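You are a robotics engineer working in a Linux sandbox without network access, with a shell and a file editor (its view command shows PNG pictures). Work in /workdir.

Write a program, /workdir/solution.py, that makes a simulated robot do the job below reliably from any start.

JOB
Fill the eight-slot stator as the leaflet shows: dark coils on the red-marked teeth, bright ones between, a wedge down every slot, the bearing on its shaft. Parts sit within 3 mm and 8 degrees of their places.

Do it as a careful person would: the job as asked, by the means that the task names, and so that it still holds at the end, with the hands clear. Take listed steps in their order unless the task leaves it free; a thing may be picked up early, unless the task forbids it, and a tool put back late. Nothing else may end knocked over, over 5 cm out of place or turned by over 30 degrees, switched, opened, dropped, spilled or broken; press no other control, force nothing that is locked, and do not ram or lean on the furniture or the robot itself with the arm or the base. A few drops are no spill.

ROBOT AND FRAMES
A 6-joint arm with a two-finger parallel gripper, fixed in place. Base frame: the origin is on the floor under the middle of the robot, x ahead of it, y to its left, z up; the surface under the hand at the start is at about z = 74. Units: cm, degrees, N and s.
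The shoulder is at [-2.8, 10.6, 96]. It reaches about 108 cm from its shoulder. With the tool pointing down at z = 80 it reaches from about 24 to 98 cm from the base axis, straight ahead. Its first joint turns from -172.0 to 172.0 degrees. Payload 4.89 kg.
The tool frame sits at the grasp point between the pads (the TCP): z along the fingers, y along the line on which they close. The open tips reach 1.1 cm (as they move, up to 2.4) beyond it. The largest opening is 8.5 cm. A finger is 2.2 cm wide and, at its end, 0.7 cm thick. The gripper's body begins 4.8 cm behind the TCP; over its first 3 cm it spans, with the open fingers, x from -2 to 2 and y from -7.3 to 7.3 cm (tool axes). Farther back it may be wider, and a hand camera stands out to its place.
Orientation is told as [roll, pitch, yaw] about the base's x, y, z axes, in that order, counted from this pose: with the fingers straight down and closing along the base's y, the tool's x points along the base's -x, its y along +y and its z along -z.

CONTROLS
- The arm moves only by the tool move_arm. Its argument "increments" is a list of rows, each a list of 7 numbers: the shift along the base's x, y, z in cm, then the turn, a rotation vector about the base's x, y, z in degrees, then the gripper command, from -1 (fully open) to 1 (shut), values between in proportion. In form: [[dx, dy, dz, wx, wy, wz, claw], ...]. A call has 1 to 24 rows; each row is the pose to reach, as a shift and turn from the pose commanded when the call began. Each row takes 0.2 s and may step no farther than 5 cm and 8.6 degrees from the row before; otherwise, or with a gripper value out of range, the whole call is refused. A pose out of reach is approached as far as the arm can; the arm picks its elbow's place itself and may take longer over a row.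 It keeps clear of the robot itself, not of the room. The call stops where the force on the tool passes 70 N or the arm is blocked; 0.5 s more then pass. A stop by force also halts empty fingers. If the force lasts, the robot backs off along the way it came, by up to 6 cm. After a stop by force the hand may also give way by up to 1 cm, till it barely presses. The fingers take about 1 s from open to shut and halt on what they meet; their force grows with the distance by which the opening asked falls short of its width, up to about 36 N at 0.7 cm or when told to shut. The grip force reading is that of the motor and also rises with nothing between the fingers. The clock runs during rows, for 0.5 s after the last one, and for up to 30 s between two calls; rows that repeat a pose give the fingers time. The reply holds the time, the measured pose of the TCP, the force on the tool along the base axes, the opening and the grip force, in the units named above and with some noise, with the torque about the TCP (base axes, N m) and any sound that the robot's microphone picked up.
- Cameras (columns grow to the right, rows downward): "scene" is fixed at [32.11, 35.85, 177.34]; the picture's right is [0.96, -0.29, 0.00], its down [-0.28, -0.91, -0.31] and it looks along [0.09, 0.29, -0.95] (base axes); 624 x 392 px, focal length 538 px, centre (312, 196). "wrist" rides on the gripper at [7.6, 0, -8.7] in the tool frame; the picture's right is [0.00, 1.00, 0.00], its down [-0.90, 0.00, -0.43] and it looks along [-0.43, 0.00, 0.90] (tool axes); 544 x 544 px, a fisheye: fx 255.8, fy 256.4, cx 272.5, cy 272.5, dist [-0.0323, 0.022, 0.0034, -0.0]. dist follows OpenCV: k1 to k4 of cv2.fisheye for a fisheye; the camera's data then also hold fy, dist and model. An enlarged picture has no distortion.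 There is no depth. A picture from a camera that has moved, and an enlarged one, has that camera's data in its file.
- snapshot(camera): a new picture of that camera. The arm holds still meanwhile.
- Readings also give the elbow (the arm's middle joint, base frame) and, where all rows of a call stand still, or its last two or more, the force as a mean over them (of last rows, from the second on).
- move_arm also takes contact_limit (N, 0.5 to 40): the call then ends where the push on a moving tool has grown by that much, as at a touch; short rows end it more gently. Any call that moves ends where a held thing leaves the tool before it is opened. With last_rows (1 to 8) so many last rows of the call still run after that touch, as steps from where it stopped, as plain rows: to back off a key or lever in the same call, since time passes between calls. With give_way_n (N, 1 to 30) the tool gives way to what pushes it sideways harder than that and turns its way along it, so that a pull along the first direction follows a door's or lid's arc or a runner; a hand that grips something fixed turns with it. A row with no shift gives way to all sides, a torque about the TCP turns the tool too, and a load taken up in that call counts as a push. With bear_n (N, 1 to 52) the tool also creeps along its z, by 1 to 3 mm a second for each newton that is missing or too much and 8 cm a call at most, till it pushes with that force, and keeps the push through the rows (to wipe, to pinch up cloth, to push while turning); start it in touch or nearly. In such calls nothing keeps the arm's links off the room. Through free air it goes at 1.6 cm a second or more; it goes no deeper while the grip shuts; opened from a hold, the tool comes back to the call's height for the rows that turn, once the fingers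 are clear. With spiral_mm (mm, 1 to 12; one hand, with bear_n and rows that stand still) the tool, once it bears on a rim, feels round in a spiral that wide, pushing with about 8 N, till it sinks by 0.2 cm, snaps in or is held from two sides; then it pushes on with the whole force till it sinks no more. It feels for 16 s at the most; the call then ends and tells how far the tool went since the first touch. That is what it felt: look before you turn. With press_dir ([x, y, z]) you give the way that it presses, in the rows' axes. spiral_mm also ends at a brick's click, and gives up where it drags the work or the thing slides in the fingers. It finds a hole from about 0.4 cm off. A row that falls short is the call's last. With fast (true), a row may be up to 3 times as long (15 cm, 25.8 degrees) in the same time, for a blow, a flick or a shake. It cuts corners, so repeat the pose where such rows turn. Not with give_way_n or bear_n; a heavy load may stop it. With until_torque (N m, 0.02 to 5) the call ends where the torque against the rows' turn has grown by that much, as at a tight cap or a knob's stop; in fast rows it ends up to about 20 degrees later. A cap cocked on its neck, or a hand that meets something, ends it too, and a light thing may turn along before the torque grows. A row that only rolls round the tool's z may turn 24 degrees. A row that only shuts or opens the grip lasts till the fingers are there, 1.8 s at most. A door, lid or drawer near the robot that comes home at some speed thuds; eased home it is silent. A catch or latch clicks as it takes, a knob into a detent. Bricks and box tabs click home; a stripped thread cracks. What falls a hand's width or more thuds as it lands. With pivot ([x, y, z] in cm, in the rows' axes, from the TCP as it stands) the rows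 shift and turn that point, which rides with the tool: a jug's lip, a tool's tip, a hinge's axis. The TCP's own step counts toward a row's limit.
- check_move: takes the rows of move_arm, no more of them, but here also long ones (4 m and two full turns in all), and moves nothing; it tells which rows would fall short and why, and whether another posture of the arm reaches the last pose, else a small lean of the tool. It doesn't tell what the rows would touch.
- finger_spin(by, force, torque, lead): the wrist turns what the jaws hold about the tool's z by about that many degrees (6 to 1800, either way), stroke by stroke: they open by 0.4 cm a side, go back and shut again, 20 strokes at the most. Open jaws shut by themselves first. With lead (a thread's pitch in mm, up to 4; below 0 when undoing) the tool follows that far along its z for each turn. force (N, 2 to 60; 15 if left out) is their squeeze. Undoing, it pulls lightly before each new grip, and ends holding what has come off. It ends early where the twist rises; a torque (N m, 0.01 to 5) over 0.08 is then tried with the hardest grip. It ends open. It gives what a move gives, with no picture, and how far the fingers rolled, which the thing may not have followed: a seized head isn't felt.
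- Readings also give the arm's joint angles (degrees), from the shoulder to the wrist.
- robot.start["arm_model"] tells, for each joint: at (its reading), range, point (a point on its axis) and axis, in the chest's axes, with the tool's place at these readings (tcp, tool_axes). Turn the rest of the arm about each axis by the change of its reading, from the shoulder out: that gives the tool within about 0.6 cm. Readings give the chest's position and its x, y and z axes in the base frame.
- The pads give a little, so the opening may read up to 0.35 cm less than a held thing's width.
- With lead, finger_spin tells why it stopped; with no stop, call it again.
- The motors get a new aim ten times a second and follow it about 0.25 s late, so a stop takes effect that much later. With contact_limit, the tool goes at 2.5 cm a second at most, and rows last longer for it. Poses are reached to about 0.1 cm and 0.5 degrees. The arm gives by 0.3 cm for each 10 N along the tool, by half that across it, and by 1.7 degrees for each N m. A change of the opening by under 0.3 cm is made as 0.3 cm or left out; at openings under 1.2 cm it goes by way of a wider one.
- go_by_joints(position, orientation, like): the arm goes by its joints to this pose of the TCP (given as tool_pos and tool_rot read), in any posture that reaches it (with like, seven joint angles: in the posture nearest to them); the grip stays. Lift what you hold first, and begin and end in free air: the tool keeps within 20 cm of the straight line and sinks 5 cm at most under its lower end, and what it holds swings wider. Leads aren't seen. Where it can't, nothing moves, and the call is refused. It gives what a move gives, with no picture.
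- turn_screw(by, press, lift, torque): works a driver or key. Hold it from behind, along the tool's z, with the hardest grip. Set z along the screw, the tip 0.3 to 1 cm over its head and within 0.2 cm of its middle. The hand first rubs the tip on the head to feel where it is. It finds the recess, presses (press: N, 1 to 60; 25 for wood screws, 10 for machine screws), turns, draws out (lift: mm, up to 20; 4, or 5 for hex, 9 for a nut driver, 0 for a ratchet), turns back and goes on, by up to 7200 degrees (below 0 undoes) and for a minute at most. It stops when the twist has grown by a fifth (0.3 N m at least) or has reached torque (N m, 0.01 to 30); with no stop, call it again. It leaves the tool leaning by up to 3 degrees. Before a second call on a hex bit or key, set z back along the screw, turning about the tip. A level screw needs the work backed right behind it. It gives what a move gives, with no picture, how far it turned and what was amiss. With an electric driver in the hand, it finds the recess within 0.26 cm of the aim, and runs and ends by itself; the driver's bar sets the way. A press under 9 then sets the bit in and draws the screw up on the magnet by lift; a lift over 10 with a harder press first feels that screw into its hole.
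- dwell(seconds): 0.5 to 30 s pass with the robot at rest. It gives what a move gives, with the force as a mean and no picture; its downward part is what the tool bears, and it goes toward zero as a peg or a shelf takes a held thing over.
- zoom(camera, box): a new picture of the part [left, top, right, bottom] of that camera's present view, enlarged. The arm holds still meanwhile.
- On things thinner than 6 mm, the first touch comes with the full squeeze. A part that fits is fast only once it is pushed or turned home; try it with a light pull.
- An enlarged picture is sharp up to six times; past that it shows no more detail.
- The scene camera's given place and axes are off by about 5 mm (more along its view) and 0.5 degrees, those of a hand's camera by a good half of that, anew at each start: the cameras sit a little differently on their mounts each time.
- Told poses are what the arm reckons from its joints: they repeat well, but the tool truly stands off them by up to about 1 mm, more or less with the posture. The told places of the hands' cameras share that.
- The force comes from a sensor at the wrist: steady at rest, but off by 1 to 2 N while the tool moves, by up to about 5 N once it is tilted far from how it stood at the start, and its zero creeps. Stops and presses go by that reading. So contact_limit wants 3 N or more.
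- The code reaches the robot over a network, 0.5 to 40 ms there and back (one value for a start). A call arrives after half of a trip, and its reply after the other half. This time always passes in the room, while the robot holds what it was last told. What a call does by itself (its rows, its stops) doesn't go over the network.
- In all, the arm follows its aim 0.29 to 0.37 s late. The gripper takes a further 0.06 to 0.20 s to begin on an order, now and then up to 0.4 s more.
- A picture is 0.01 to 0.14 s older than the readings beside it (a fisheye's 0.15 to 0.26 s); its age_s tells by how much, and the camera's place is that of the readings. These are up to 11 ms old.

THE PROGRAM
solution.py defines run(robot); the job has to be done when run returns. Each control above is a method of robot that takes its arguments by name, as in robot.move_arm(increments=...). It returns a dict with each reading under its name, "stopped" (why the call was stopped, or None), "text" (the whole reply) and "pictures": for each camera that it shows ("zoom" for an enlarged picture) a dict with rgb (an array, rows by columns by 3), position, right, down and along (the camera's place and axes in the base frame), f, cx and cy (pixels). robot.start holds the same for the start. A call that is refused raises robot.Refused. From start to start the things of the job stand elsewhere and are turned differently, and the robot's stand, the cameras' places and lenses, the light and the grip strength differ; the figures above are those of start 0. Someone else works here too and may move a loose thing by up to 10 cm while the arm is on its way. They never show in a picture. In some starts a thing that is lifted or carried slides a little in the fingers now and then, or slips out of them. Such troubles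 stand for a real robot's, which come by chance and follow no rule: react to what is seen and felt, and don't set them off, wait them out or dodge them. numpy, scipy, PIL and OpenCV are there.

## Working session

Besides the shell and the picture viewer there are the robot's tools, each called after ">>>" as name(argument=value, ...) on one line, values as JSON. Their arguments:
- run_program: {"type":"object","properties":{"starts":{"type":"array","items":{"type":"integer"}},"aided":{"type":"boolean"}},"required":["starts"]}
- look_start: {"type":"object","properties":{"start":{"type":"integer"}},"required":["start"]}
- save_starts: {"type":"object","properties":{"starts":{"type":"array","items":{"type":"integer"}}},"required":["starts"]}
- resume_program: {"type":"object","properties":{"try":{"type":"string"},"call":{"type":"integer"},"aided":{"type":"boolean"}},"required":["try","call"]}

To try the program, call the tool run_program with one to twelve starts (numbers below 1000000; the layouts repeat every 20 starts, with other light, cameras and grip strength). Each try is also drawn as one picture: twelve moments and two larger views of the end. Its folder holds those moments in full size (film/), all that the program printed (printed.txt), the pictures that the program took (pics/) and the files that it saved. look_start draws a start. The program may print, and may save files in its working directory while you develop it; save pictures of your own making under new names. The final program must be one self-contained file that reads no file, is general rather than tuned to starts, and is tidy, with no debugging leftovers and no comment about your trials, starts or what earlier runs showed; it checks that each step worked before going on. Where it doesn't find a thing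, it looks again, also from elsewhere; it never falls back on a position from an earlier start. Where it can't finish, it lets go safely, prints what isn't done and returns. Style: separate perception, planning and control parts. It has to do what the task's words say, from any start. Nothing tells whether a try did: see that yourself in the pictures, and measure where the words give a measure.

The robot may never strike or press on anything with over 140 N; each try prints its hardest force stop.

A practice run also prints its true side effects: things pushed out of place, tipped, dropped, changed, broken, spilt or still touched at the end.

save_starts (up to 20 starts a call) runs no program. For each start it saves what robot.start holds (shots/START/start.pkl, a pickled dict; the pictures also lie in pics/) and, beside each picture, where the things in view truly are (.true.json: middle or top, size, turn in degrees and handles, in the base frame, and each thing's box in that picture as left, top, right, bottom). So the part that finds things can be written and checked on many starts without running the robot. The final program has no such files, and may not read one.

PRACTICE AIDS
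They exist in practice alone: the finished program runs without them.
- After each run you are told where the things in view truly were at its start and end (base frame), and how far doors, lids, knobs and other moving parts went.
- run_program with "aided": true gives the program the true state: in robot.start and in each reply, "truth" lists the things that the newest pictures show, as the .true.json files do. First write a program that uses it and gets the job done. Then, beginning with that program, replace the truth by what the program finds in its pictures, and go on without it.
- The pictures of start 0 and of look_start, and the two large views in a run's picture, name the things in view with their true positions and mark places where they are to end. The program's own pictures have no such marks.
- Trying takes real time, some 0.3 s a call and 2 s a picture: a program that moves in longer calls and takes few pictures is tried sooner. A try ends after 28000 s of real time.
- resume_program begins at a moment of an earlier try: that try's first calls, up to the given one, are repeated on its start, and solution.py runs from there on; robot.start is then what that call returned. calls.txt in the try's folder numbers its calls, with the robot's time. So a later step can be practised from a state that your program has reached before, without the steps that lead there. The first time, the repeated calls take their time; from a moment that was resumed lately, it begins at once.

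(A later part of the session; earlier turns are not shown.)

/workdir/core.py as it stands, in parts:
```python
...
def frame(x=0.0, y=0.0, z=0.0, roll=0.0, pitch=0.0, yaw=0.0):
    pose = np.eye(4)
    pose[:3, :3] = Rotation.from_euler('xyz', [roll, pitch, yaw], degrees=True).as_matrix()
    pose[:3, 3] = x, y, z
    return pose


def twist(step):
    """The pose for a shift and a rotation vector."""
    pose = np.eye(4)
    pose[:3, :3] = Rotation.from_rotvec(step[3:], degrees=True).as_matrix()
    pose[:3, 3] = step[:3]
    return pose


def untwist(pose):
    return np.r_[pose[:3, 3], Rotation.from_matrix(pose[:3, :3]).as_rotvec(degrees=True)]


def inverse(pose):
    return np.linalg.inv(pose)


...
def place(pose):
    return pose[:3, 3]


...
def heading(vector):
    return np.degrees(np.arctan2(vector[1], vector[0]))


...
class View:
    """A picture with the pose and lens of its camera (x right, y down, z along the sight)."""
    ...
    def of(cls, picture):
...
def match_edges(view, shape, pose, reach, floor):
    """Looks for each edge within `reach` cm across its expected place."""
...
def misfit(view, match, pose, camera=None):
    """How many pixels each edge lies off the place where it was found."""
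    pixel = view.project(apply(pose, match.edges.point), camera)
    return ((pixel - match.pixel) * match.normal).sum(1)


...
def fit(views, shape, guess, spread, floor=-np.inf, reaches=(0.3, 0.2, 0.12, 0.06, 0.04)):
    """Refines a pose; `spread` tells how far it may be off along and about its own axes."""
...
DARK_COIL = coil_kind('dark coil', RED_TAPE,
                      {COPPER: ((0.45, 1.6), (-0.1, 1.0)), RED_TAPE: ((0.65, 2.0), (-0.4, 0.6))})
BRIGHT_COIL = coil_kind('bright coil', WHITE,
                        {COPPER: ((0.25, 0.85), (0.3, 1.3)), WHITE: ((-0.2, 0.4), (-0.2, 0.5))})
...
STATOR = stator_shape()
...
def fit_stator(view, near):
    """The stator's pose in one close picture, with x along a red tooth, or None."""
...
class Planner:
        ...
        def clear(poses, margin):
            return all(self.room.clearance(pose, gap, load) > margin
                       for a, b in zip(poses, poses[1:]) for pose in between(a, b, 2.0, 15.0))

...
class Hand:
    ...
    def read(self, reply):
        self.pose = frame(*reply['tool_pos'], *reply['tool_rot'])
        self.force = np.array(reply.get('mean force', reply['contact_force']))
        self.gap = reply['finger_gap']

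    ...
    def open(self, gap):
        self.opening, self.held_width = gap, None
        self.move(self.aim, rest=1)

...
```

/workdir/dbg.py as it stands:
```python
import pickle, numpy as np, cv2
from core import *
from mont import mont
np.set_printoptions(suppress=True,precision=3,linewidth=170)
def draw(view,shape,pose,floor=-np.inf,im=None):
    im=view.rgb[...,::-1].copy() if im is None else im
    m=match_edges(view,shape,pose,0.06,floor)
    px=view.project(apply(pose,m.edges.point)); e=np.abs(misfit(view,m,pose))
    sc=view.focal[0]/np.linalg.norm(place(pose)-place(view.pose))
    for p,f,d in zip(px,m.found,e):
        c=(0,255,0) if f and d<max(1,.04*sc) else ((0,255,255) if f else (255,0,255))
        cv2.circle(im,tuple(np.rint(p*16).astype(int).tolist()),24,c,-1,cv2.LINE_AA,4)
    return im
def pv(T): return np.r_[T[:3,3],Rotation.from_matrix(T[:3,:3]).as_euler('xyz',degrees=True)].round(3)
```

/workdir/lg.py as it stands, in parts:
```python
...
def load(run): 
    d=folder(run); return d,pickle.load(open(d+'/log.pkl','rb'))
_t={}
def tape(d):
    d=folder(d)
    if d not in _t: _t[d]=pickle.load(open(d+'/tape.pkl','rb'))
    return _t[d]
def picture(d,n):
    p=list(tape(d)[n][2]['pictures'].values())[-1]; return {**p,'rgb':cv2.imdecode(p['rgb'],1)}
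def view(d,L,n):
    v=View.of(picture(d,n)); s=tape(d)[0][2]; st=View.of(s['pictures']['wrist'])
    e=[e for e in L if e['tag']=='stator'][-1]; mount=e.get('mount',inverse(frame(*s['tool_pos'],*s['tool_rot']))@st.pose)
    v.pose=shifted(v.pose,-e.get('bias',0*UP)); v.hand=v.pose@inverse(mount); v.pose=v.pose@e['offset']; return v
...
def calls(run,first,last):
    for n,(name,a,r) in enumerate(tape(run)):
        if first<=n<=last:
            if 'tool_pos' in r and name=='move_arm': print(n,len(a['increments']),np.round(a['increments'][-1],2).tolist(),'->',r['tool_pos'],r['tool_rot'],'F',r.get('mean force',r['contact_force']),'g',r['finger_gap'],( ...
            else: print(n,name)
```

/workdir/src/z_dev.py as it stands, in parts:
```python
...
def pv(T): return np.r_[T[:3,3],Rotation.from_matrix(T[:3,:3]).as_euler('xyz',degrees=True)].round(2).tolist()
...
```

View /workdir/pics/a.png

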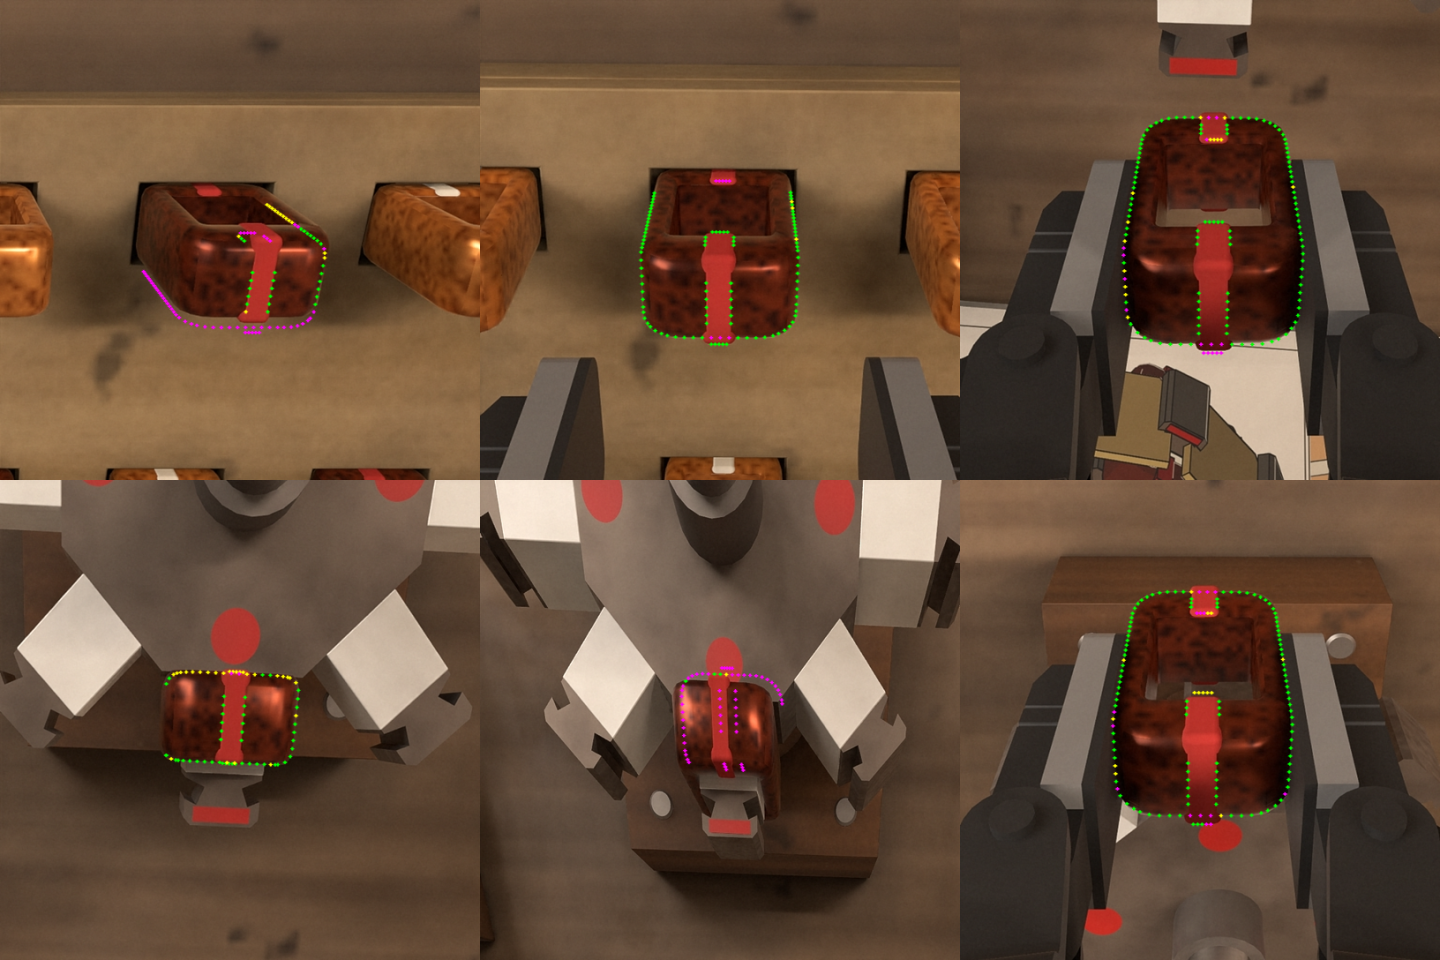

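```bash
cd /workdir && cat > t49.py <<'E'
from lg import *
for d in sorted(glob.glob('runs/02[69]_*')):
    if not os.path.exists(d+'/log.pkl'): continue
    d,L=load(d)
    e=[e for e in L if e['tag']=='stator'][-1]
    ys=[h['found'][1,3] for h in L if h['tag']=='held' and 'coil' in h['kind']]
    ex=[h['found'][0][1] for h in L if h['tag']=='examine' and 'coil' in h['kind'] and h['found']]
    se=[h['s'] for h in L if h['tag']=='seating' and 'coil' in h['kind'] and len(h['pics'])==2]
    en=[h['ok'] for h in L if h['tag']=='enter']
    print(d[5:],untwist(e['offset']).round(2),e['bias'][:2].round(2),round(e['error'],2),'y',np.round(np.median(ys),2),'ex',np.round(np.median(ex),2),'seat',np.round(np.min(se),2) if se else None,np.round(np.median(se),2) if se else None,'ent',sum(en),len(en), pv(e['pose'])[:3].round(2))
E
python t49.py; sed -n 1,140p src/e_planning.py
```

```text
026_start100 [-0.17  0.18 -0.7  -0.21  0.44 -0.64] [ 0.07 -0.01] 0.23 y 0.05 ex 0.86 seat 0.67 0.81 ent 17 17 [46.69 56.54 83.27]
026_start101 [ 0.06 -0.1   0.02  0.1   0.17  0.08] [ 0.01 -0.06] 0.23 y -0.0 ex 0.88 seat 0.75 0.8 ent 11 18 [36.09 67.19 83.27]
026_start103 [-0.28  0.04 -0.06  0.19  0.11 -0.2 ] [-0.06  0.07] 0.22 y -0.0 ex 0.89 seat 0.73 0.81 ent 17 17 [32.55 56.53 83.23]
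026_start104 [ 0.3  -0.07 -0.39 -0.09 -0.13  0.06] [ 0.04 -0.04] 0.2 y 0.01 ex 0.89 seat 0.77 0.83 ent 17 17 [36.03 53.   83.21]
026_start106 [-0.07 -0.29 -0.15  0.17  0.09 -0.07] [0.01 0.04] 0.29 y 0.01 ex 0.87 seat 0.69 0.81 ent 17 18 [57.95 16.97 83.24]
026_start107 [-0.17  0.1  -0.3  -0.16  0.49 -0.21] [ 0.06 -0.01] 0.13 y -0.0 ex 0.87 seat 0.68 0.82 ent 15 15 [39.62 63.61 83.26]
026_start109 [-0.04  0.2   0.45 -0.07  0.2   0.07] [-0.06  0.01] 0.23 y -0.02 ex 0.88 seat 0.73 0.83 ent 17 19 [58.   16.94 83.3 ]
026_start112 [-0.11 -0.15  0.2   0.08  0.23 -0.11] [ 0.03 -0.04] 0.26 y 0.0 ex 0.86 seat 0.73 0.8 ent 17 17 [58.   11.97 83.32]
026_start113 [ 0.1   0.27  0.4   0.04  0.44 -0.63] [-0.01  0.06] 0.21 y 0.1 ex 0.9 seat 0.59 0.69 ent 17 17 [39.66 70.75 83.31]
026_start116 [ 0.28  0.07  0.03 -0.47 -0.62  0.51] [-0.01 -0.06] 0.22 y -0.07 ex 0.88 seat 0.55 0.69 ent 17 22 [58.06 17.06 83.27]
026_start118 [-0.24 -0.04  0.38  0.13  0.31 -0.76] [0.01 0.06] 0.28 y 0.04 ex 0.88 seat 0.53 0.68 ent 17 17 [29.   67.14 83.22]
026_start119 [ 0.05 -0.13 -0.08 -0.36  0.59 -1.  ] [-0.01  0.04] 0.3 y 0.08 ex 0.87 seat 0.45 0.66 ent 18 22 [43.1  60.12 83.22]
029_start122 [-0.08  0.03  0.06  0.05 -0.18 -0.  ] [ 0.02 -0.06] 0.27 y 0.0 ex 0.87 seat 0.77 0.81 ent 17 17 [43.1  67.18 83.29]
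029_start125 [ 0.07 -0.19  0.37  0.14  1.05 -1.29] [0.05 0.03] 0.35 y 0.15 ex 0.64 seat 0.37 0.49 ent 4 19 [58.01 22.05 83.32]
029_start128 [-0.05  0.1   0.52  0.01  0.16 -0.1 ] [ 0.02 -0.06] 0.32 y -0.02 ex 0.89 seat 0.69 0.78 ent 17 17 [43.18 60.12 83.33]
029_start130 [-0.13  0.1   0.47 -0.16  0.63 -0.43] [ 0.04 -0.01] 0.25 y 0.06 ex 0.84 seat 0.51 0.67 ent 17 20 [43.2  53.03 83.32]
029_start131 [-0.18  0.12 -0.3  -0.05  0.21 -0.13] [0.03 0.04] 0.28 y 0.01 ex 0.9 seat 0.76 0.85 ent 17 17 [58.03 22.   83.35]
029_start134 [ 0.1  -0.09 -0.12  0.22  0.08 -0.08] [-0.    0.06] 0.44 y 0.02 ex 0.87 seat 0.67 0.76 ent 17 19 [46.68 56.64 83.19]
029_start135 [ 0.24 -0.04  0.   -0.07  0.15 -0.32] [-0.04 -0.05] 0.16 y 0.02 ex 0.86 seat 0.68 0.79 ent 17 17 [28.99 60.1  83.28]
029_start137 [ 0.32 -0.19  0.24  0.27 -0.83  0.57] [0.06 0.05] 0.37 y -0.04 ex 0.88 seat 0.73 0.81 ent 17 17 [50.16 60.14 83.31]
029_start139 [-0.43  0.05 -0.32 -0.05  0.37 -0.42] [ 0.   -0.05] 0.23 y 0.04 ex 0.88 seat 0.74 0.79 ent 17 17 [43.15 60.13 83.32]
029_start141 [-0.07  0.21  0.25 -0.11  0.27  0.13] [ 0.04 -0.04] 0.28 y 0.01 ex 0.89 seat 0.76 0.84 ent 17 17 [36.06 67.18 83.24]
029_start147 [ 0.22  0.2  -0.15  0.04  0.26 -0.13] [-0.06 -0.04] 0.21 y -0.02 ex 0.9 seat 0.79 0.85 ent 17 18 [39.59 63.63 83.29]
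029_start152 [ 0.32 -0.21 -0.17 -0.16  0.04 -0.17] [0.03 0.04] 0.26 y 0.02 ex 0.88 seat 0.69 0.84 ent 17 17 [57.99 12.01 83.23]


# ======================================================================================
# Planning: reach and free room
# ======================================================================================

class Arm:
    """The arm's kinematics, from the model that the robot gives."""

    MARGIN = 12.0       # degrees kept from each joint's limits

    def __init__(self, start):
        model = start['arm_model']
        chest = frame(*start['chest position'])
        chest[:3, :3] = np.transpose(start['chest axes'])
        limits = np.array(model['range'])
        used = limits[:, 1] > limits[:, 0]
        self.points = apply(chest, model['point'])[used]
        self.axes = unit(np.array(model['axis']) @ chest[:3, :3].T)[used]
        self.home = np.array(model['at'])[used]
        self.low, self.high = (limits[used] + (self.MARGIN, -self.MARGIN)).T
        self.tool = frame(*start['tool_pos'], *start['tool_rot'])
        self.base = self.points[0]

    def forward(self, joints):
        """The hand's pose, and the joints' places and axes."""
        turns = Rotation.from_rotvec(self.axes * (joints - self.home)[:, None], degrees=True)
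        chain, axes, points = np.eye(4), [], []
        for turn, axis, point in zip(turns.as_matrix(), self.axes, self.points):
            axes.append(chain[:3, :3] @ axis)
            points.append(apply(chain, point))
            link = np.eye(4)
            link[:3, :3], link[:3, 3] = turn, point - turn @ point
            chain = chain @ link
        return chain @ self.tool, np.array(points), np.array(axes)

    def bearing_of(self, pose):
        return heading(place(pose) - self.base)

    def guess(self, pose):
        """Rough joint angles for a hand that points down."""
        joints = self.home.copy()
        swing = wrap(self.bearing_of(pose) - self.bearing_of(self.tool))
        joints[0] += swing
        joints[-1] = wrap(joints[-1] + swing - heading(pose[:, 1]) + heading(self.tool[:, 1]))
        return joints

    def solve(self, pose):
        """The joint angles for a pose in the arm's present posture, or None."""
        joints = self.guess(pose)
        for _ in range(18):
            now, points, axes = self.forward(joints)
            error = np.r_[place(pose) - place(now), untwist(pose @ inverse(now))[3:]]
            if np.abs(error).max() < 0.05:
                return np.r_[joints[:-1], wrap(joints[-1])]
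            slope = np.c_[np.radians(np.cross(axes, place(now) - points)), axes].T
            change = np.linalg.solve(slope.T @ slope + 1e-4 * np.eye(6), slope.T @ error)
            joints += change / max(1.0, np.abs(change).max() / 20)
        return None

    def links(self, pose):
        """Points along the forearm and the wrist for a pose, or None if it is out of reach."""
        joints = self.solve(pose)
        if joints is None or (joints < self.low).any() or (joints > self.high).any():
            return None
        _, _, elbow, first, second, _ = self.forward(joints)[1]
        return np.vstack([np.linspace(elbow, first, 5), second])

    def turn_between(self, start, goal):
        """The turn about the vertical that leads to `goal` within the wrist's range."""
        first, last = (self.guess(pose) if joints is None else joints
                       for pose, joints in ((p, self.solve(p)) for p in (start, goal)))
        change = last - first
        return change[0] - change[-1]


def tip_length(gap):
    """How far the finger tips reach beyond the TCP; they swing on links 5.6 cm long."""
    return np.sqrt(5.6 ** 2 - (gap / 2 - 0.66) ** 2) - 3.2


def tip_corners(gap):
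    return np.array(mirrored([(PAD_HALF_WIDTH, gap / 2, -tip_length(gap))]))


@functools.lru_cache(maxsize=None)
def hand_outline(gap):
    """Points on the fingers, the gripper, the wrist and the hand camera."""
    inner, tip, links = gap / 2, -tip_length(gap), 6.2 + gap / 8
    profile = np.array([(tip, PAD_HALF_WIDTH, inner, inner + 0.7),
                        (tip + 1.0, PAD_HALF_WIDTH, inner, inner + 0.7),
                        (tip + 1.1, PAD_HALF_WIDTH, inner, inner + 1.35),
                        (1.0, 1.4, inner, inner + 1.8), (3.0, 1.8, inner, inner + 2.6),
                        (4.8, 2.0, 0.0, links), (7.7, 2.0, 0.0, links)])
    points = []
    for z in np.r_[tip + np.arange(0, 3.4, 0.55), np.arange(2.2, 8, 1.4)]:
        wide, near, far = (np.interp(z, profile[:, 0], profile[:, k]) for k in (1, 2, 3))
        across = np.linspace(near, far, 6 if z > 4 else 3)
        points += [(x, y, z) for x in (0.25 * wide, wide) for y in across]
    rings = [(3.8, 7.8), (WRIST_RADIUS + 1, 28)]
    rings += [(WRIST_RADIUS, z) for z in (7.8, 8.8, 9.8, 10.8, 12, 14, 16, 18, 21, 24)]
    points += [(radius * np.cos(turn), radius * np.sin(turn), z)
               for radius, z in rings for turn in np.radians(range(7, 90, 15))]
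    camera = itertools.product(np.linspace(-10, -3, 7), np.linspace(-2.5, 2.5, 5), (8, 10, 12))
    return np.vstack([mirrored(points), list(camera)])


# A box whose upright edges are rounded by `radius`, which adds to its width.
Box = namedtuple('Box', 'pose half radius')


def distance_to(box, points):
    beyond = np.maximum(np.abs(apply(inverse(box.pose), points)) - box.half, 0)
    level = np.maximum(np.linalg.norm(beyond[:, :2], axis=1) - box.radius, 0)
    return np.hypot(level, beyond[:, 2]).min()


class Room:
    """What the hand has to keep clear of."""

    SUNK = 0.45     # the tops of things on which parts lie count as this much lower

    def __init__(self, stator, bench):
        self.bench, self.table = bench, bench[2, 3]
        self.walls = [Box(bench @ frame(BACK_WALL + 50), (50, 200, 200), 0.0),
                      Box(bench @ frame(0, -RIGHT_WALL - 50), (200, 50, 200), 0.0),
                      Box(bench @ frame(-72, -RIGHT_WALL, 23), (50, WINDOW_SILL, 2), 0.0),
                      Box(bench @ frame(0, KIT_HALF_WIDTH + 50), (50, 50, 6), 0.0)]
        self.leaflet, self.trays, self.parts, self.seated = [], [], [], []
        self.touched, self.barred = [], []
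        self.set_stator(stator)

    def set_stator(self, stator):
        foot = stator @ frame(z=-STATOR_HEIGHT)
        self.stator, self.middle = stator, place(foot)
        core = (TOOTH_HEIGHT - self.SUNK) / 2
        self.work = [Box(stator @ frame(z=core - TOOTH_HEIGHT), (0, 0, core), TOOTH_TIP + 0.1),
                     Box(stator, (0, 0, SHAFT_TOP), 0.8), Box(foot, (3.3, 3.3, 7.0), 0.0),
                     Box(foot, JIG_FOOT - self.SUNK * UP, 0.0)]
```

```bash
cd /workdir && ls shots/5 shots/5/pics; python - <<'E'
import json,glob
for f in glob.glob('/workdir/shots/5/**/*scene*.true.json',recursive=True):
    t=json.load(open(f)); t=t if isinstance(t,list) else t.get('things',t)
    for x in t:
        if 'stator' in json.dumps(x)[:200] or 'jig' in json.dumps(x)[:200]: print(json.dumps(x)[:400])
E
grep -n "def calibration_pose" -A12 src/e_planning.py; grep -n "def vantage" -A22 src/e_planning.py; python -c "
from lg import *
calls('029_start125',0,13)"
```

```text
shots/5:
pics
start.pkl

shots/5/pics:
000_scene.json
000_scene.png
000_scene.true.json
000_wrist.json
000_wrist.png
000_wrist.true.json
380:    def calibration_pose(self, attitude):
381-        """A hand pose that shows the stator from above, with the given roll, pitch and turn."""
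382-        roll, pitch, turn = attitude
383-        stator = self.room.stator
384-        pose = frame(*place(stator), roll, pitch, self.arm.bearing_of(stator) + turn)
385-        return self.drawn_in(pose @ frame(*((-1.7, 0, 19.5) - self.camera)))
386-
387-    def vantage(self, eye, yaw, gap):
388-        """A free pose that puts the hand camera at `eye` or over it, near the given yaw."""
389-        poses = [frame(*(eye + rise * UP), yaw=yaw + turn) @ frame(*-self.camera)
390-                 for turn in (0, 60, -60, 120, -120, 180) for rise in (0, 3, 6, 9)]
391-        fallback = shifted(poses[0], 18 * UP)
392-        return next((p for p in poses if self.free(p, gap, 2.0)), self.drawn_in(fallback))
387:    def vantage(self, eye, yaw, gap):
388-        """A free pose that puts the hand camera at `eye` or over it, near the given yaw."""
389-        poses = [frame(*(eye + rise * UP), yaw=yaw + turn) @ frame(*-self.camera)
390-                 for turn in (0, 60, -60, 120, -120, 180) for rise in (0, 3, 6, 9)]
391-        fallback = shifted(poses[0], 18 * UP)
392-        return next((p for p in poses if self.free(p, gap, 2.0)), self.drawn_in(fallback))
393-
394-    def crossing(self, start, goal, height, turn, skirt):
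395-        """Poses across at a height; with `skirt` they go round the stator rather than over it."""
396-        unturned = frame(yaw=-turn) @ goal
397-        first, last = (place(pose) - self.room.middle for pose in (start, goal))
398-        radii = np.linalg.norm(first[:2]), np.linalg.norm(last[:2])
399-        sweep = wrap(heading(last) - heading(first))
400-        poses = []
401-        for share in np.linspace(0, 1, 9):
402-            pose = frame(yaw=share * turn) @ blend(start, unturned, share)
403-            offset = (1 - share) * first + share * last
404-            if skirt and min(radii) > 3 and 0 < share < 1:
405-                radius = max(11.5, np.linalg.norm(offset[:2]))
406-                offset = radius * frame(yaw=heading(first) + share * sweep)[:3, 0]
407-            pose[:3, 3] = *(self.room.middle + offset)[:2], height
408-            poses.append(self.drawn_in(pose))
409-        return poses
0 start
1 15 [7.35, 29.72, -16.87, 0.0, 0.0, 23.25, -1.0] -> [63.13, 24.54, 94.16] [-0.1, 0.0, 23.4] F [0.18, -0.63, 0.0] g 8.53  
2 zoom
3 20 [-8.09, 2.29, 0.46, 0.03, 0.11, 99.33, -1.0] -> [55.07, 26.82, 94.6] [0.0, -0.1, 122.5] F [-0.15, -0.49, 0.14] g 8.53  
4 zoom
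5 20 [10.12, -6.46, -0.78, 7.37, 23.9, -98.38, -1.0] -> [65.21, 20.36, 93.88] [22.1, 0.1, 22.8] F [-0.24, 0.16, 0.47] g 8.53  
6 zoom
7 7 [-6.34, 1.77, 2.2, -10.47, -31.27, -4.87, -1.0] -> [58.89, 22.09, 96.03] [0.0, -25.1, 22.7] F [0.36, -1.5, 0.5] g 8.53  
8 zoom
9 7 [3.15, 5.79, -2.19, -29.54, 14.51, -4.79, -1.0] -> [61.99, 27.89, 93.84] [-22.1, 0.0, 23.0] F [-0.17, -1.74, 0.38] g 8.53  
10 zoom
11 20 [-2.54, -11.75, 0.78, 22.39, -11.47, -98.88, -1.0] -> [59.43, 16.16, 94.59] [0.2, 0.1, -77.3] F [-0.11, -0.6, 0.12] g 8.53  
12 zoom
13 23 [4.58, 6.06, 15.43, -0.24, 0.05, 79.01, -1.0] -> [64.05, 22.23, 110.05] [-0.4, 0.2, 1.4] F [0.02, -1.01, 0.25] g 8.53  
```

```bash
cd /workdir && head -c 1500 shots/5/pics/000_scene.true.json | tr -d ' \n'; echo; python - <<'E'
import json,glob
for s in range(20):
    t=json.load(open(f'/workdir/shots/{s}/pics/000_scene.true.json'))
    t=t if isinstance(t,list) else list(t.values())[0]
    print(s,[(x.get('name'),x.get('middle') or x.get('top'),x.get('turn')) for x in t if 'coil' not in x.get('name','') and 'wedge' not in x.get('name','')][:4])
E
```

```text
{"time_s":0.0,"things":[{"name":"darkrunningcoil","centre":[56.5,53.0,77.4],"size":[1.6,2.6,4.4],"yaw":0.0,"tilt":0,"foot_top_z":[75.2,79.6],"box":[134,203,152,216]},{"name":"broadbamboowedge","centre":[56.5,6.0,76.8],"size":[0.3,3.8,3.2],"yaw":0.0,"tilt":0,"foot_top_z":[75.2,78.4],"box":[358,208,377,212]},{"name":"brightstartingcoil","centre":[63.5,53.0,77.4],"size":[1.6,2.6,4.4],"yaw":0.0,"tilt":0,"foot_top_z":[75.2,79.6],"box":[138,172,155,185]},{"name":"broadbamboowedge","centre":[56.5,1.0,76.8],"size":[0.3,3.8,3.2],"yaw":0.0,"tilt":0,"foot_top_z":[75.2,78.4],"box":[382,208,401,212]},{"name":"darkrunningcoil","centre":[63.5,48.0,77.4],"size":[1.6,2.6,4.4],"yaw":0.0,"tilt":0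,"foot_top_z":[75.2,79.6],"box":[162,172,178,185]},{"name":"broadbamboowedge","centre":[56.5,-4.0,76.8],"size":[0.3,3.8,3.2],"yaw":0.0,"tilt":0,"foot_top_z":[75.2,78.4],"box":[405,208,425,212]},{"name":"brightstartingcoil","centre":[56.5,48.0,77.4],"size":[1.6,2.6,4.4],"yaw":0.0,"tilt":0,"foot_top_z":[75.2,79.6],"box":[158,203,176,216]},{"name":"broadbamboowedge","centre":[56.5,-9.0,76.8],"size":[0.3,3.8,3.2],"yaw":0.0,"tilt":0,"foot_top_z":[75.2,78.4],"box":[429,208,449,212]},{"name":"darkrunningcoil","centre":[56.5,43.0,77.4],"size":[1.6,2.6,4.4],"yaw":0.0,"tilt":0,"foot_top_z":[75.2,79.6],"Traceback (most recent call last):
  File "<stdin>", line 5, in <module>
TypeError: 'float' object is not iterable
```

```bash
cd /workdir && cat > t50.py <<'E'
# cache calibration views + held-coil poses in the camera's frame
from lg import *
import lg
from multiprocessing import Pool
def one(d):
    d,L=load(d); T=tape(d); s=T[0][2]
    e=[e for e in L if e['tag']=='stator'][0]
    ns=[n for n in range(e['call']+1) if T[n][0]=='zoom']
    if len(ns)!=6: return None
    views=[View.of(picture(d,n)) for n in ns]
    hands=[frame(*T[n-1][2]['tool_pos'],*T[n-1][2]['tool_rot']) for n in ns]
    joints=[T[n-1][2]['joint angles'] for n in ns]
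    fits=[fit_stator(v,place(e['pose'])) for v in views]
    held=[]
    for h in L:
        if h['tag']=='held' and 'coil' in h['kind'] and h['pics'] and len(held)<8:
            v=view(d,L,h['pics'][-1]); k=DARK_COIL if 'dark' in h['kind'] else BRIGHT_COIL
            f=fit([v],k.shape,v.hand@h['found'],(0.3,0.3,0.3,3,3,3))
            if f.support>0.7: held.append(inverse(v.pose)@f.pose)
    lg._t.clear()
    return dict(d=d,views=views,hands=hands,joints=joints,fits=fits,held=held,mount=e.get('mount'),bias=e.get('bias'),offset=e['offset'],pose=e['pose'])
if __name__=='__main__':
    ds=[d for d in sorted(glob.glob('runs/02[2-69]_*')) if os.path.exists(d+'/tape.pkl')]
    with Pool(4) as p: R=[r for r in p.map(one,ds) if r and r['mount'] is not None]
    pickle.dump(R,open('calib.pkl','wb')); print(len(R),[r['d'][5:] for r in R])
E
nproc; time python t50.py
```

```text
2
38 ['022_start1', '022_start13', '022_start16', '022_start3', '022_start6', '022_start9', '023_start10', '023_start11', '023_start14', '023_start15', '023_start17', '023_start2', '023_start4', '023_start8', '026_start100', '026_start101', '026_start103', '026_start104', '026_start106', '026_start107', '026_start109', '026_start112', '026_start113', '026_start116', '026_start118', '026_start119', '029_start122', '029_start125', '029_start128', '029_start130', '029_start131', '029_start134', '029_start135', '029_start137', '029_start139', '029_start141', '029_start147', '029_start152']
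real	0m40.207s
user	1m14.400s
sys	0m2.946s
```

```bash
cd /workdir && cat > t51.py <<'E'
from lg import *
R=pickle.load(open('calib.pkl','rb'))
def cal(views,fits,slack=(0.04,0.1),prior=(0.25,0.2),px=1.0,full=False):
    matches=[match_edges(v,STATOR,f.pose,0.06,-np.inf) for v,f in zip(views,fits)]
    sl=np.repeat(slack,3); pr=np.repeat(prior,3)
    def errors(values):
        stator,offset=fits[0].pose@twist(values[:6]),twist(values[6:12])
        own=values[12:].reshape(-1,6)
        out=[]
        for v,f,m,o in zip(views,fits,matches,own):
            q=round(heading((inverse(stator)@f.pose)[:,0])/90)
            out.append(misfit(v,m,stator@frame(yaw=90*q),v.pose@offset@twist(o*sl))[m.found]/px)
        return np.concatenate([*out,np.degrees(stator[2,:2])/0.05,values[6:12]/pr,own.ravel()])
    x=least_squares(errors,np.zeros(12+6*len(views))).x
    st=fits[0].pose@twist(x[:6])
    if full: return x[12:].reshape(-1,6)*sl
    return frame(*place(st),yaw=heading(st[:,0])),twist(x[6:12]),0
def score(fn,verbose=False):
    rows=[]
    for r in R:
        st,off,_=fn(r['views'],r['fits'])
        H=[r['mount']@off@h for h in r['held']]
        y=np.median([h[1,3] for h in H]); ny=np.median([h[:3,1]*np.sign(h[1,1]) for h in H],axis=0)
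        rows.append([(heading(st[:,0])+22.5)%45-22.5,y,np.degrees(ny[0]),np.degrees(ny[2]),st[2,3]-83.28,*untwist(off)])
        if verbose: print(r['d'][5:],np.round(rows[-1],2))
    rows=np.array(rows); return rows
if __name__=='__main__':
    rows=score(calibrate,True); print('old',rows.std(0).round(3),np.abs(rows).max(0).round(2))
    for sl,pr in (((0.04,0.1),(0.25,0.2)),((0.04,0.03),(0.25,0.2)),((0.04,0.2),(0.25,0.2))):
        rows=score(lambda v,f:cal(v,f,sl,pr)); print(sl,pr,rows.std(0).round(3),np.abs(rows).max(0).round(2))
E
time python t51.py
```

```text
numpy/_core/fromnumeric.py:3860: RuntimeWarning: Mean of empty slice.
  return _methods._mean(a, axis=axis, dtype=dtype,
numpy/_core/_methods.py:144: RuntimeWarning: invalid value encountered in scalar divide
  ret = ret.dtype.type(ret / rcount)
Traceback (most recent call last):
  File "/workdir/t51.py", line 28, in <module>
    rows=score(calibrate,True); print('old',rows.std(0).round(3),np.abs(rows).max(0).round(2))
  File "/workdir/t51.py", line 24, in score
    rows.append([(heading(st[:,0])+22.5)%45-22.5,y,np.degrees(ny[0]),np.degrees(ny[2]),st[2,3]-83.28,*untwist(off)])
                                                              ~~^^^
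IndexError: invalid index to scalar variable.

real	0m0.935s
user	0m0.971s
sys	0m0.244s
```

```bash
cd /workdir && sed -i "s/^R=pickle.load(open('calib.pkl','rb'))/R=[r for r in pickle.load(open('calib.pkl','rb')) if r['held']]/" t51.py && time python t51.py
```

```text
numpy/_core/_methods.py:222: RuntimeWarning: Degrees of freedom <= 0 for slice
  ret = _var(a, axis=axis, dtype=dtype, out=out, ddof=ddof,
numpy/_core/_methods.py:180: RuntimeWarning: invalid value encountered in divide
  arrmean = um.true_divide(arrmean, div, out=arrmean,
numpy/_core/_methods.py:214: RuntimeWarning: invalid value encountered in scalar divide
  ret = ret.dtype.type(ret / rcount)
Traceback (most recent call last):
  File "/workdir/t51.py", line 28, in <module>
    rows=score(calibrate,True); print('old',rows.std(0).round(3),np.abs(rows).max(0).round(2))
                                                                 ~~~~~~~~~~~~~~~~^^^
ValueError: zero-size array to reduction operation maximum which has no identity

real	0m0.714s
user	0m0.724s
sys	0m0.179s
```

```bash
cd /workdir && python - <<'E'
s=open('t50.py').read()
s=s.replace("    for h in L:\n        if h['tag']=='held' and 'coil' in h['kind'] and h['pics'] and len(held)<8:\n            v=view(d,L,h['pics'][-1])","    for h in L:\n        if h['tag']=='held' and 'coil' in h['kind'] and len(held)<8:\n            v=view(d,L,h['call'])")
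open('t50.py','w').write(s)
E
python t50.py >/dev/null; time python t51.py
```

```text
022_start1 [ 0.78  0.07 -0.71 -0.19 -0.18  0.04 -0.07  0.54  0.02  0.85 -0.5 ]
022_start13 [-0.72 -0.06  0.78  0.54 -0.03  0.14  0.18  0.1   0.23 -0.66  0.28]
022_start16 [ 0.78  0.06 -0.8  -0.12 -0.05 -0.03 -0.05 -0.12  0.11  0.57 -0.78]
022_start3 [-0.24 -0.    0.41 -0.11  0.05 -0.04 -0.    0.    0.04 -0.25  0.51]
022_start6 [ 0.19  0.01 -0.22  0.    0.    0.02 -0.01  0.28  0.01  0.52 -0.31]
022_start9 [-0.06 -0.03  0.    0.05 -0.01  0.08 -0.25 -0.07 -0.05  0.12  0.  ]
023_start10 [ 0.35  0.05 -0.49 -0.26 -0.07  0.11 -0.21  0.13 -0.05  0.13 -0.35]
023_start11 [ 0.39 -0.01 -0.49 -0.05 -0.02 -0.09  0.06 -0.44 -0.12  0.29 -0.14]
023_start14 [ 0.81  0.09 -0.68 -0.59 -0.   -0.07  0.16  0.3   0.02  0.36 -0.78]
023_start15 [ 0.13  0.02 -0.21 -0.13  0.04  0.18  0.06 -0.11  0.2   0.07 -0.31]
023_start17 [ 0.38  0.07 -0.41 -0.32 -0.01  0.16  0.06 -0.12 -0.08 -0.12 -0.39]
023_start2 [ 0.44  0.02 -0.58 -0.07  0.03 -0.04  0.01  0.64 -0.18  0.4  -0.24]
023_start4 [-0.26 -0.04  0.26 -0.19 -0.03 -0.12  0.06  0.42 -0.29  0.16  0.13]
023_start8 [ 0.38  0.05 -0.19 -0.28  0.    0.33  0.04 -0.02  0.07 -0.09  0.12]
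026_start100 [ 0.57  0.05 -0.52 -0.36 -0.01 -0.17  0.18 -0.7  -0.21  0.44 -0.64]
026_start101 [-0.02 -0.    0.04  0.09 -0.01  0.06 -0.1   0.02  0.1   0.17  0.08]
026_start103 [ 0.06 -0.   -0.14 -0.13 -0.05 -0.28  0.04 -0.06  0.19  0.11 -0.2 ]
026_start104 [-0.11  0.01  0.14 -0.09 -0.07  0.3  -0.07 -0.39 -0.09 -0.13  0.06]
026_start106 [ 0.38  0.01 -0.16 -0.16 -0.04 -0.07 -0.29 -0.15  0.17  0.09 -0.07]
026_start107 [ 0.32  0.   -0.12  0.06 -0.02 -0.17  0.1  -0.3  -0.16  0.49 -0.21]
026_start109 [-0.01 -0.02  0.02  0.05  0.02 -0.04  0.2   0.45 -0.07  0.2   0.07]
026_start112 [ 0.07  0.   -0.07 -0.21  0.04 -0.11 -0.15  0.2   0.08  0.23 -0.11]
026_start113 [ 0.86  0.11 -0.77 -0.38  0.03  0.1   0.27  0.4   0.04  0.44 -0.64]
026_start116 [-0.79 -0.08  0.97  0.02 -0.01  0.28  0.07  0.03 -0.47 -0.62  0.51]
026_start118 [ 0.71  0.04 -0.78 -0.18 -0.06 -0.24 -0.04  0.38  0.13  0.31 -0.76]
026_start119 [ 1.07  0.08 -0.93 -0.25 -0.06  0.05 -0.13 -0.08 -0.36  0.59 -0.99]
029_start122 [-0.02  0.    0.07  0.31  0.01 -0.08  0.03  0.06  0.05 -0.18 -0.  ]
029_start125 [ 1.71  0.15 -1.71  0.11  0.04  0.07 -0.19  0.37  0.14  1.05 -1.29]
029_start128 [ 0.07 -0.02  0.12  0.35  0.05 -0.05  0.1   0.52  0.01  0.16 -0.11]
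029_start130 [ 0.89  0.07 -0.76  0.05  0.04 -0.13  0.1   0.47 -0.16  0.63 -0.43]
029_start131 [ 0.16  0.01 -0.14 -0.04  0.07 -0.18  0.12 -0.3  -0.05  0.21 -0.14]
029_start134 [ 0.54  0.02 -0.1   0.05 -0.09  0.1  -0.09 -0.12  0.22  0.08 -0.08]
029_start135 [ 0.41  0.02 -0.38 -0.33  0.    0.24 -0.04  0.   -0.07  0.15 -0.32]
029_start137 [-0.72 -0.04  0.88  0.02  0.03  0.32 -0.19  0.24  0.27 -0.83  0.57]
029_start139 [ 0.28  0.05 -0.55  0.06  0.04 -0.43  0.05 -0.32 -0.05  0.37 -0.42]
029_start141 [ 0.05  0.01 -0.15  0.06 -0.04 -0.07  0.21  0.25 -0.12  0.27  0.13]
029_start147 [ 0.16 -0.02 -0.12 -0.11  0.01  0.22  0.2  -0.15  0.04  0.26 -0.13]
029_start152 [ 0.28  0.02 -0.22 -0.08 -0.05  0.32 -0.21 -0.17 -0.16  0.04 -0.17]
old [0.489 0.046 0.507 0.209 0.048 0.178 0.139 0.304 0.162 0.372 0.397] [1.71 0.15 1.71 0.59 0.18 0.43 0.29 0.7  0.47 1.05 1.29]
(0.04, 0.1) (0.25, 0.2) [0.124 0.018 0.124 0.233 0.054 0.163 0.143 0.285 0.127 0.134 0.103] [0.41 0.05 0.28 0.68 0.14 0.41 0.3  0.64 0.32 0.31 0.24]
(0.04, 0.03) (0.25, 0.2) [0.12  0.018 0.124 0.229 0.051 0.164 0.143 0.29  0.133 0.144 0.108] [0.39 0.05 0.27 0.67 0.14 0.41 0.31 0.65 0.38 0.33 0.24]
(0.04, 0.2) (0.25, 0.2) [0.124 0.018 0.125 0.239 0.06  0.161 0.143 0.279 0.114 0.118 0.094] [0.41 0.05 0.27 0.72 0.13 0.41 0.29 0.63 0.3  0.28 0.23]
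real	0m24.502s
user	0m47.405s
sys	0m0.627s
```

```bash
cd /workdir && cat > t52.py <<'E'
from t51 import *
O=np.array([cal(r['views'],r['fits'],(0.04,0.1),(0.25,0.2),full=True) for r in R])
print('mean per view\n',O.mean(0).round(3),'\nstd\n',O.std(0).round(3))
for sl,pr,px in (((0.04,0.1),(0.25,0.2),2),((0.025,0.1),(0.2,0.17),1),((0.06,0.1),(0.2,0.17),1),((0.04,0.05),(0.2,0.12),1),((0.04,0.05),(0.2,0.17),3)):
    rows=score(lambda v,f:cal(v,f,sl,pr,px)); print(sl,pr,px,rows.std(0).round(3)[:5],np.abs(rows).max(0).round(2)[:5],rows.mean(0).round(2))
E
time python t52.py
```

```text
mean per view
 [[ 0.001  0.009  0.012  0.015  0.007  0.001]
 [-0.007  0.004 -0.001  0.022  0.008 -0.001]
 [ 0.007 -0.004 -0.003 -0.012 -0.018  0.028]
 [ 0.004 -0.009 -0.005 -0.045 -0.001 -0.008]
 [-0.008 -0.006 -0.006 -0.011  0.02  -0.018]
 [ 0.004  0.007  0.005  0.043 -0.004  0.001]] 
std
 [[0.009 0.01  0.01  0.017 0.017 0.015]
 [0.006 0.009 0.011 0.02  0.015 0.016]
 [0.009 0.008 0.011 0.018 0.02  0.024]
 [0.011 0.011 0.014 0.023 0.022 0.016]
 [0.009 0.01  0.012 0.024 0.021 0.026]
 [0.008 0.007 0.011 0.018 0.017 0.018]]
(0.04, 0.1) (0.25, 0.2) 2 [0.157 0.021 0.135 0.247 0.054] [0.48 0.04 0.29 0.76 0.13] [ 0.01 -0.    0.03 -0.11 -0.    0.04  0.02  0.06  0.02  0.04  0.01]
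(0.025, 0.1) (0.2, 0.17) 1 [0.13  0.018 0.126 0.236 0.054] [0.42 0.05 0.28 0.7  0.14] [ 0.01 -0.    0.02 -0.1   0.    0.04  0.03  0.06  0.04  0.04  0.01]
(0.06, 0.1) (0.2, 0.17) 1 [0.137 0.018 0.129 0.236 0.073] [0.44 0.05 0.28 0.7  0.15] [ 0.01 -0.    0.02 -0.1   0.01  0.04  0.04  0.05  0.05  0.04  0.01]
(0.04, 0.05) (0.2, 0.12) 1 [0.15  0.02  0.134 0.243 0.055] [0.46 0.04 0.28 0.74 0.13] [ 0.01 -0.    0.03 -0.11 -0.    0.04  0.02  0.06  0.02  0.04  0.01]
(0.04, 0.05) (0.2, 0.17) 3 [0.172 0.025 0.144 0.27  0.055] [0.52 0.06 0.33 0.86 0.12] [ 0.   -0.    0.03 -0.12 -0.    0.04  0.02  0.05 -0.    0.03  0.01]
real	0m35.909s
user	1m9.859s
sys	0m0.831s
```

```bash
cd /workdir && sed -n 140,378p src/e_planning.py; grep -n "way\[2\]" src/*.py
```

```text
    def add_leaflet(self, foot, half_width):
        depth = 12.0
        pose = foot @ frame(pitch=LEAFLET_LEAN) @ frame(depth, 0, LEAFLET_HEIGHT / 2)
        self.leaflet = [Box(pose, (depth, half_width, LEAFLET_HEIGHT / 2), 0.0)]

    def add_tray(self, parts):
        """The tray that holds these parts upright."""
        points = np.float32([place(part.pose)[:2] for part in parts
                             if abs(foot_of(part)[2] - self.table - TRAY_FLOOR) < 0.5])
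        if len(points) >= 4:
            centre, size, yaw = cv2.minAreaRect(points)
            half = (*(np.array(size) / 2 + 3.0), TRAY_TOP - self.SUNK)
            self.trays.append(Box(frame(*centre, self.table, yaw=yaw), half, 0.0))

    def add_touch(self, hand, gap):
        """Remembers that something stands under the finger tips."""
        self.touched += [Box(hand @ frame(0, side * (gap / 2 + 0.35), -tip_length(gap) - 1.0),
                             (0.6, 0.1, 1.0), 0.0) for side in (-1, 1)]

    def forget(self, part):
        self.parts = [other for other in self.parts if other is not part]

    def may_hold(self, part):
        """Whether a part can really be where it seems to be."""
        return (foot_of(part)[2] > self.table - 0.8
                and all(distance_to(box, [place(part.pose)]) > 0.3 for box in self.leaflet))

    def hides(self, part, eye):
        """Whether the stator stands between a camera and a part."""
        sight = place(part.pose) + np.outer(np.arange(0, 20, 0.5), unit(eye - place(part.pose)))
        return distance_to(self.work[0]._replace(radius=LINER_END), sight) == 0

    def admits_links(self, points):
        return all(distance_to(box, points) > LINK_RADIUS
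                   for box in self.walls + self.leaflet + self.work)

    def is_barred(self, hand):
        """Whether the arm was stopped on its way to a pose much like this one."""
        return any((np.array(separation(hand, pose)) < (within, 20)).all()
                   for pose, within in self.barred)

    def hop_for(self, part):
        in_pocket = abs(foot_of(part)[2] - self.table - TRAY_FLOOR) < 0.6
        return LONG_HOP if in_pocket or self.is_on_stator(part) else SHORT_HOP

    def is_on_stator(self, part):
        return foot_of(part)[2] > self.table + 6

    def is_fenced(self, seat):
        return any(fences(slot, seat) for slot in self.seated)

    def distance(self, points, at_work=False):
        """How far the points are from all that stands on the table."""
        boxes = self.walls + self.leaflet + self.trays + self.touched + self.work[3 * at_work:]
        boxes += [Box(part.pose, np.maximum(part.kind.half - 0.15, 0), 0.0)
                  for part in self.parts + ([] if at_work else self.seated)]
        return min(distance_to(box, points) for box in boxes)

    def clearance(self, hand, gap, load=(), at_work=False):
        outline = hand_outline(round(gap, 1))
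        points = apply(hand, np.vstack([outline, np.reshape(load, (-1, 3))]))
        spare = np.where(outline[:, 2] < 0, self.SUNK, -0.5)
        heights = points[:len(outline), 2] - self.table + spare
        return min(heights.min(), self.distance(points, at_work))


# ======================================================================================
# Planning: seats, grasps and routes
# ======================================================================================

# A part goes to its seat against the direction `way`; `mouth` cm out it may first touch, and
# `wait` leads from the seat to where it is held up for a last look. `outward` is radial.
Seat = namedtuple('Seat', 'name kind pose way mouth wait outward')
# A grip closes from `gap` to `width` along one axis of the part, which then sits at `hold`;
# the last `hop` cm of the way to it lead straight down.
Grip = namedtuple('Grip', 'pose axis gap width hold hop')
Plan = namedtuple('Plan', 'grip hold seat alike')

SPARE = 1.0         # how much wider than a part the fingers open
DRAG = 5.5          # how far a part that cannot be gripped is drawn along
LONG_HOP, SHORT_HOP = 1.5, 0.6      # out of a tray's pocket, and under an overhang
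LEANS = [0] + [side * lean for lean in (8, 16, 24, 30, 38, 46, 54, 62, 69) for side in (-1, 1)]


def seats_of(stator):
    seats = []
    for index in range(8):
        tooth = stator @ frame(yaw=45 * index)
        home = tooth @ frame(HUB_RADIUS + COIL_HALF[0], 0, -TOOTH_HEIGHT / 2)
        way = tooth[:3, 0]
        seats.append(Seat(f'tooth {index + 1}', BRIGHT_COIL if index % 2 else DARK_COIL, home,
                          way, TOOTH_TIP - HUB_RADIUS, 3.8 * way + 3.0 * UP, way))
        slot = tooth @ frame(yaw=22.5)
        home = slot @ frame(GROOVE_RADIUS, 0, WEDGE_HEAD - WEDGE_HALF[2], yaw=90)
        seats.append(Seat(f'slot {index + 1}', WEDGE, home, UP, 3.0, 4.8 * UP, slot[:3, 0]))
    home = stator @ frame(z=SHAFT_SHOULDER + BEARING_HALF[2])
    mouth = SHAFT_TOP - SHAFT_SHOULDER
    return seats + [Seat('the shaft', BEARING, home, UP, mouth, 5.8 * UP, 0 * UP)]


def fences(slot, tooth):
    """Whether these are the seats of a wedge and of a coil that it holds in."""
    return slot.kind is WEDGE and tooth.kind in COILS and not apart(slot, [tooth], 3.0)


def table_seat(kind, pose):
    return Seat(None, kind, pose, UP, 0.0, 3.0 * UP, 0 * UP)


def hand_around(point, closing, lean, depth, width):
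    """The hand's pose with `point` amid its pads, `depth` cm over their lowest corner."""
    pose = frame(*point)
    ahead = unit(np.cross(closing, UP))
    pose[:3, :3] = np.column_stack([ahead, closing, np.cross(ahead, closing)])
    slope, side = max(np.tan(np.radians(abs(lean))), 1e-6), 1 if lean >= 0 else -1
    chord = depth * slope, max(-depth / slope,
                               depth * slope - 2 * PAD_HALF_WIDTH / np.cos(np.radians(lean)))
    return (pose @ frame(-side * np.mean(chord), 0, -depth, pitch=lean)
            @ frame(-side * PAD_HALF_WIDTH, 0, tip_length(width)))


def grips_on(part, aside=0.0, skew=0.0, low=0.0, spare=SPARE, hop=LONG_HOP):
    """The ways to grip a part: closing along one of its level axes and leaning about that.

    In a tight spot the pads may be `aside` of the middle, by that share of the way to the
    part's end, and `skew` degrees off square, so that shutting turns the part. A wedge that
    leans on something may be taken by its edges, `low` cm under its middle.
    """
    kind, pose = part.kind, part.pose
    height = half_height(kind, pose)
    if kind is BEARING:
        ways = [(1, (pose @ frame(yaw=yaw))[:3, 1]) for yaw in range(0, 360, 15)]
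    else:
        ways = [(axis, side * pose[:3, axis]) for axis in range(3) for side in (-1, 1)]
    flattest = min(abs(closing[2]) for _, closing in ways)
    for axis, closing in ways:
        if abs(closing[2]) > flattest + 0.2:
            continue
        width, ahead = 2 * kind.half[axis], unit(np.cross(closing, UP))
        if kind is WEDGE and axis == 1:
            upward = unit(UP - closing[2] * closing)
            point, depth = place(pose) + (height - 0.75) / upward[2] * upward, 0.75
        elif kind is WEDGE and low:
            along = pose[:3, 2 - axis]
            point, depth = place(pose) - np.sign(along[2]) * low * along, 0.45
            width = width if axis else WEDGE_HALF[0] + WEDGE_BODY_HALF_WIDTH
        elif kind is WEDGE:
            point, depth = apply(pose, (0, 0, 0 if axis == 2 else 1.15)), 0.45
        else:
            point, depth = place(pose) + 0.8 * (height > 2) * UP, 1.2
        above_foot = point[2] - foot_of(part)[2] - abs(closing[2]) * kind.half[axis]
        depth = max(0.1, min(depth, above_foot - min(0.2, 0.2 * height)))
        extent = max((np.abs(ahead @ pose[:3, :3]) * kind.half).max(), 1.4 * bool(low))
        point = point + aside * extent * ahead
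        turn = frame(*point, yaw=skew) @ frame(*-point)
        slant = np.radians(abs(skew))
        gap = width / np.cos(slant) + 2 * PAD_HALF_WIDTH * np.tan(slant) + spare
        for lean in LEANS:
            hand = hand_around(point, closing, lean, depth, width)
            yield Grip(turn @ hand, axis, gap, width, inverse(hand) @ pose, hop)


def all_grips_on(part, hop):
    """The plain grips, then ever more awkward ones."""
    for skew in (0, 14, -14, 28, -28)[:1 if part.kind is BEARING else None]:
        for aside in (0, 0.35, -0.35, 0.7, -0.7)[:3 if part.kind is BEARING else None]:
            yield from grips_on(part, aside, skew, 0, 0.7 * SPARE, hop)
    if part.kind is WEDGE and not lies_flat(part):
        for aside, low in itertools.product((0, 0.35, -0.35, 0.7, -0.7), (0.6, 1.1)):
            yield from grips_on(part, aside, 0, low, SPARE, hop)


def approach_to(grasp, hop):
    """The poses from which the hand goes down to a grasp, and through which it leaves."""
    above = shifted(grasp, hop * UP)
    return above @ frame(z=5.5 - hop), above


def hand_at_seat(plan):
    return plan.seat.pose @ plan.alike @ inverse(plan.hold)


def corners_of(kind, pose):
    return apply(pose, kind.half * list(itertools.product((-1, 1), repeat=3)))


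def load_of(plan):
    """The corners of the held part in the hand's frame."""
    return corners_of(plan.seat.kind, plan.hold)


def entry_depth(plan):
    """How far short of home the fingers can lead a part, and within what it has surely entered."""
    seat = plan.seat
    if seat.kind is BEARING:
        return -0.5, 3.0
    tips = apply(hand_at_seat(plan), tip_corners(plan.grip.width)) - place(seat.pose)
    if seat.kind is WEDGE:
        return max(1.5 - tips[:, 2].min(), 0.6), 1.55
    return np.clip(0.35 - (tips @ seat.way).min(), 1.3, 1.6), 1.8


def seat_admits(plan):
    """Whether the fingers, gripping so, find room at the seat."""
    seat, grip, hand = plan.seat, plan.grip, hand_at_seat(plan)
    lean, outward = tilt(hand), hand[:3, 2] @ seat.outward
    if seat.name is None:
        return lean < 70 and abs(hand[2, 1]) < 0.2
    return (grip.axis == 1 and lean < (17 if seat.way[2] else 31) and outward > -0.3
            and entry_depth(plan)[0] < 1.62)


def entry_offsets(seat):
    """Where to try a part in turn, as outward, across and up, if it misses its opening."""
    if seat.kind is BEARING:
        return [0 * UP] * 2 + [0.15 * frame(yaw=yaw)[:3, 0] for yaw in range(0, 360, 60)]
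    if seat.kind is WEDGE:
        return [(out, 0, 0) for out in (0, 0.08, -0.08, 0.16, -0.16)] + [(0, 0.3, 0), (0, -0.3, 0)]
    return [(0, 0, up) for up in (0, 0.12, -0.12, 0.25, -0.25)] + [(0, 0.12, 0), (0, -0.12, 0)]


class Planner:
    def __init__(self, arm, room, camera):
        self.arm, self.room, self.camera = arm, room, camera

    def reaches(self, pose):
        links = self.arm.links(pose)
        return links is not None and self.room.admits_links(links)

    def free(self, pose, gap, margin, **options):
        return (self.room.clearance(pose, gap, **options) > margin
                and not self.room.is_barred(pose) and self.reaches(pose))

    def drawn_in(self, pose):
        """The pose, drawn towards the base or off the wall as far as it takes to reach it."""
        ways = unit((self.arm.base - place(pose)) * (1, 1, 0)), self.room.bench[:3, 1]
        nearer = (shifted(pose, way * pull) for pull in range(0, 24, 2) for way in ways)
        return next((near for near in nearer if self.reaches(near)), pose)
src/e_planning.py:349:    return (grip.axis == 1 and lean < (17 if seat.way[2] else 31) and outward > -0.3
src/g_job.py:469:        hand.open(plan.grip.width + (SPARE if seat.way[2] else 0.6))
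src/g_job.py:481:            if felt is None or seat.way[2]:
src/g_job.py:489:            if seat.way[2] and force > 5 and out > 1.0:
```

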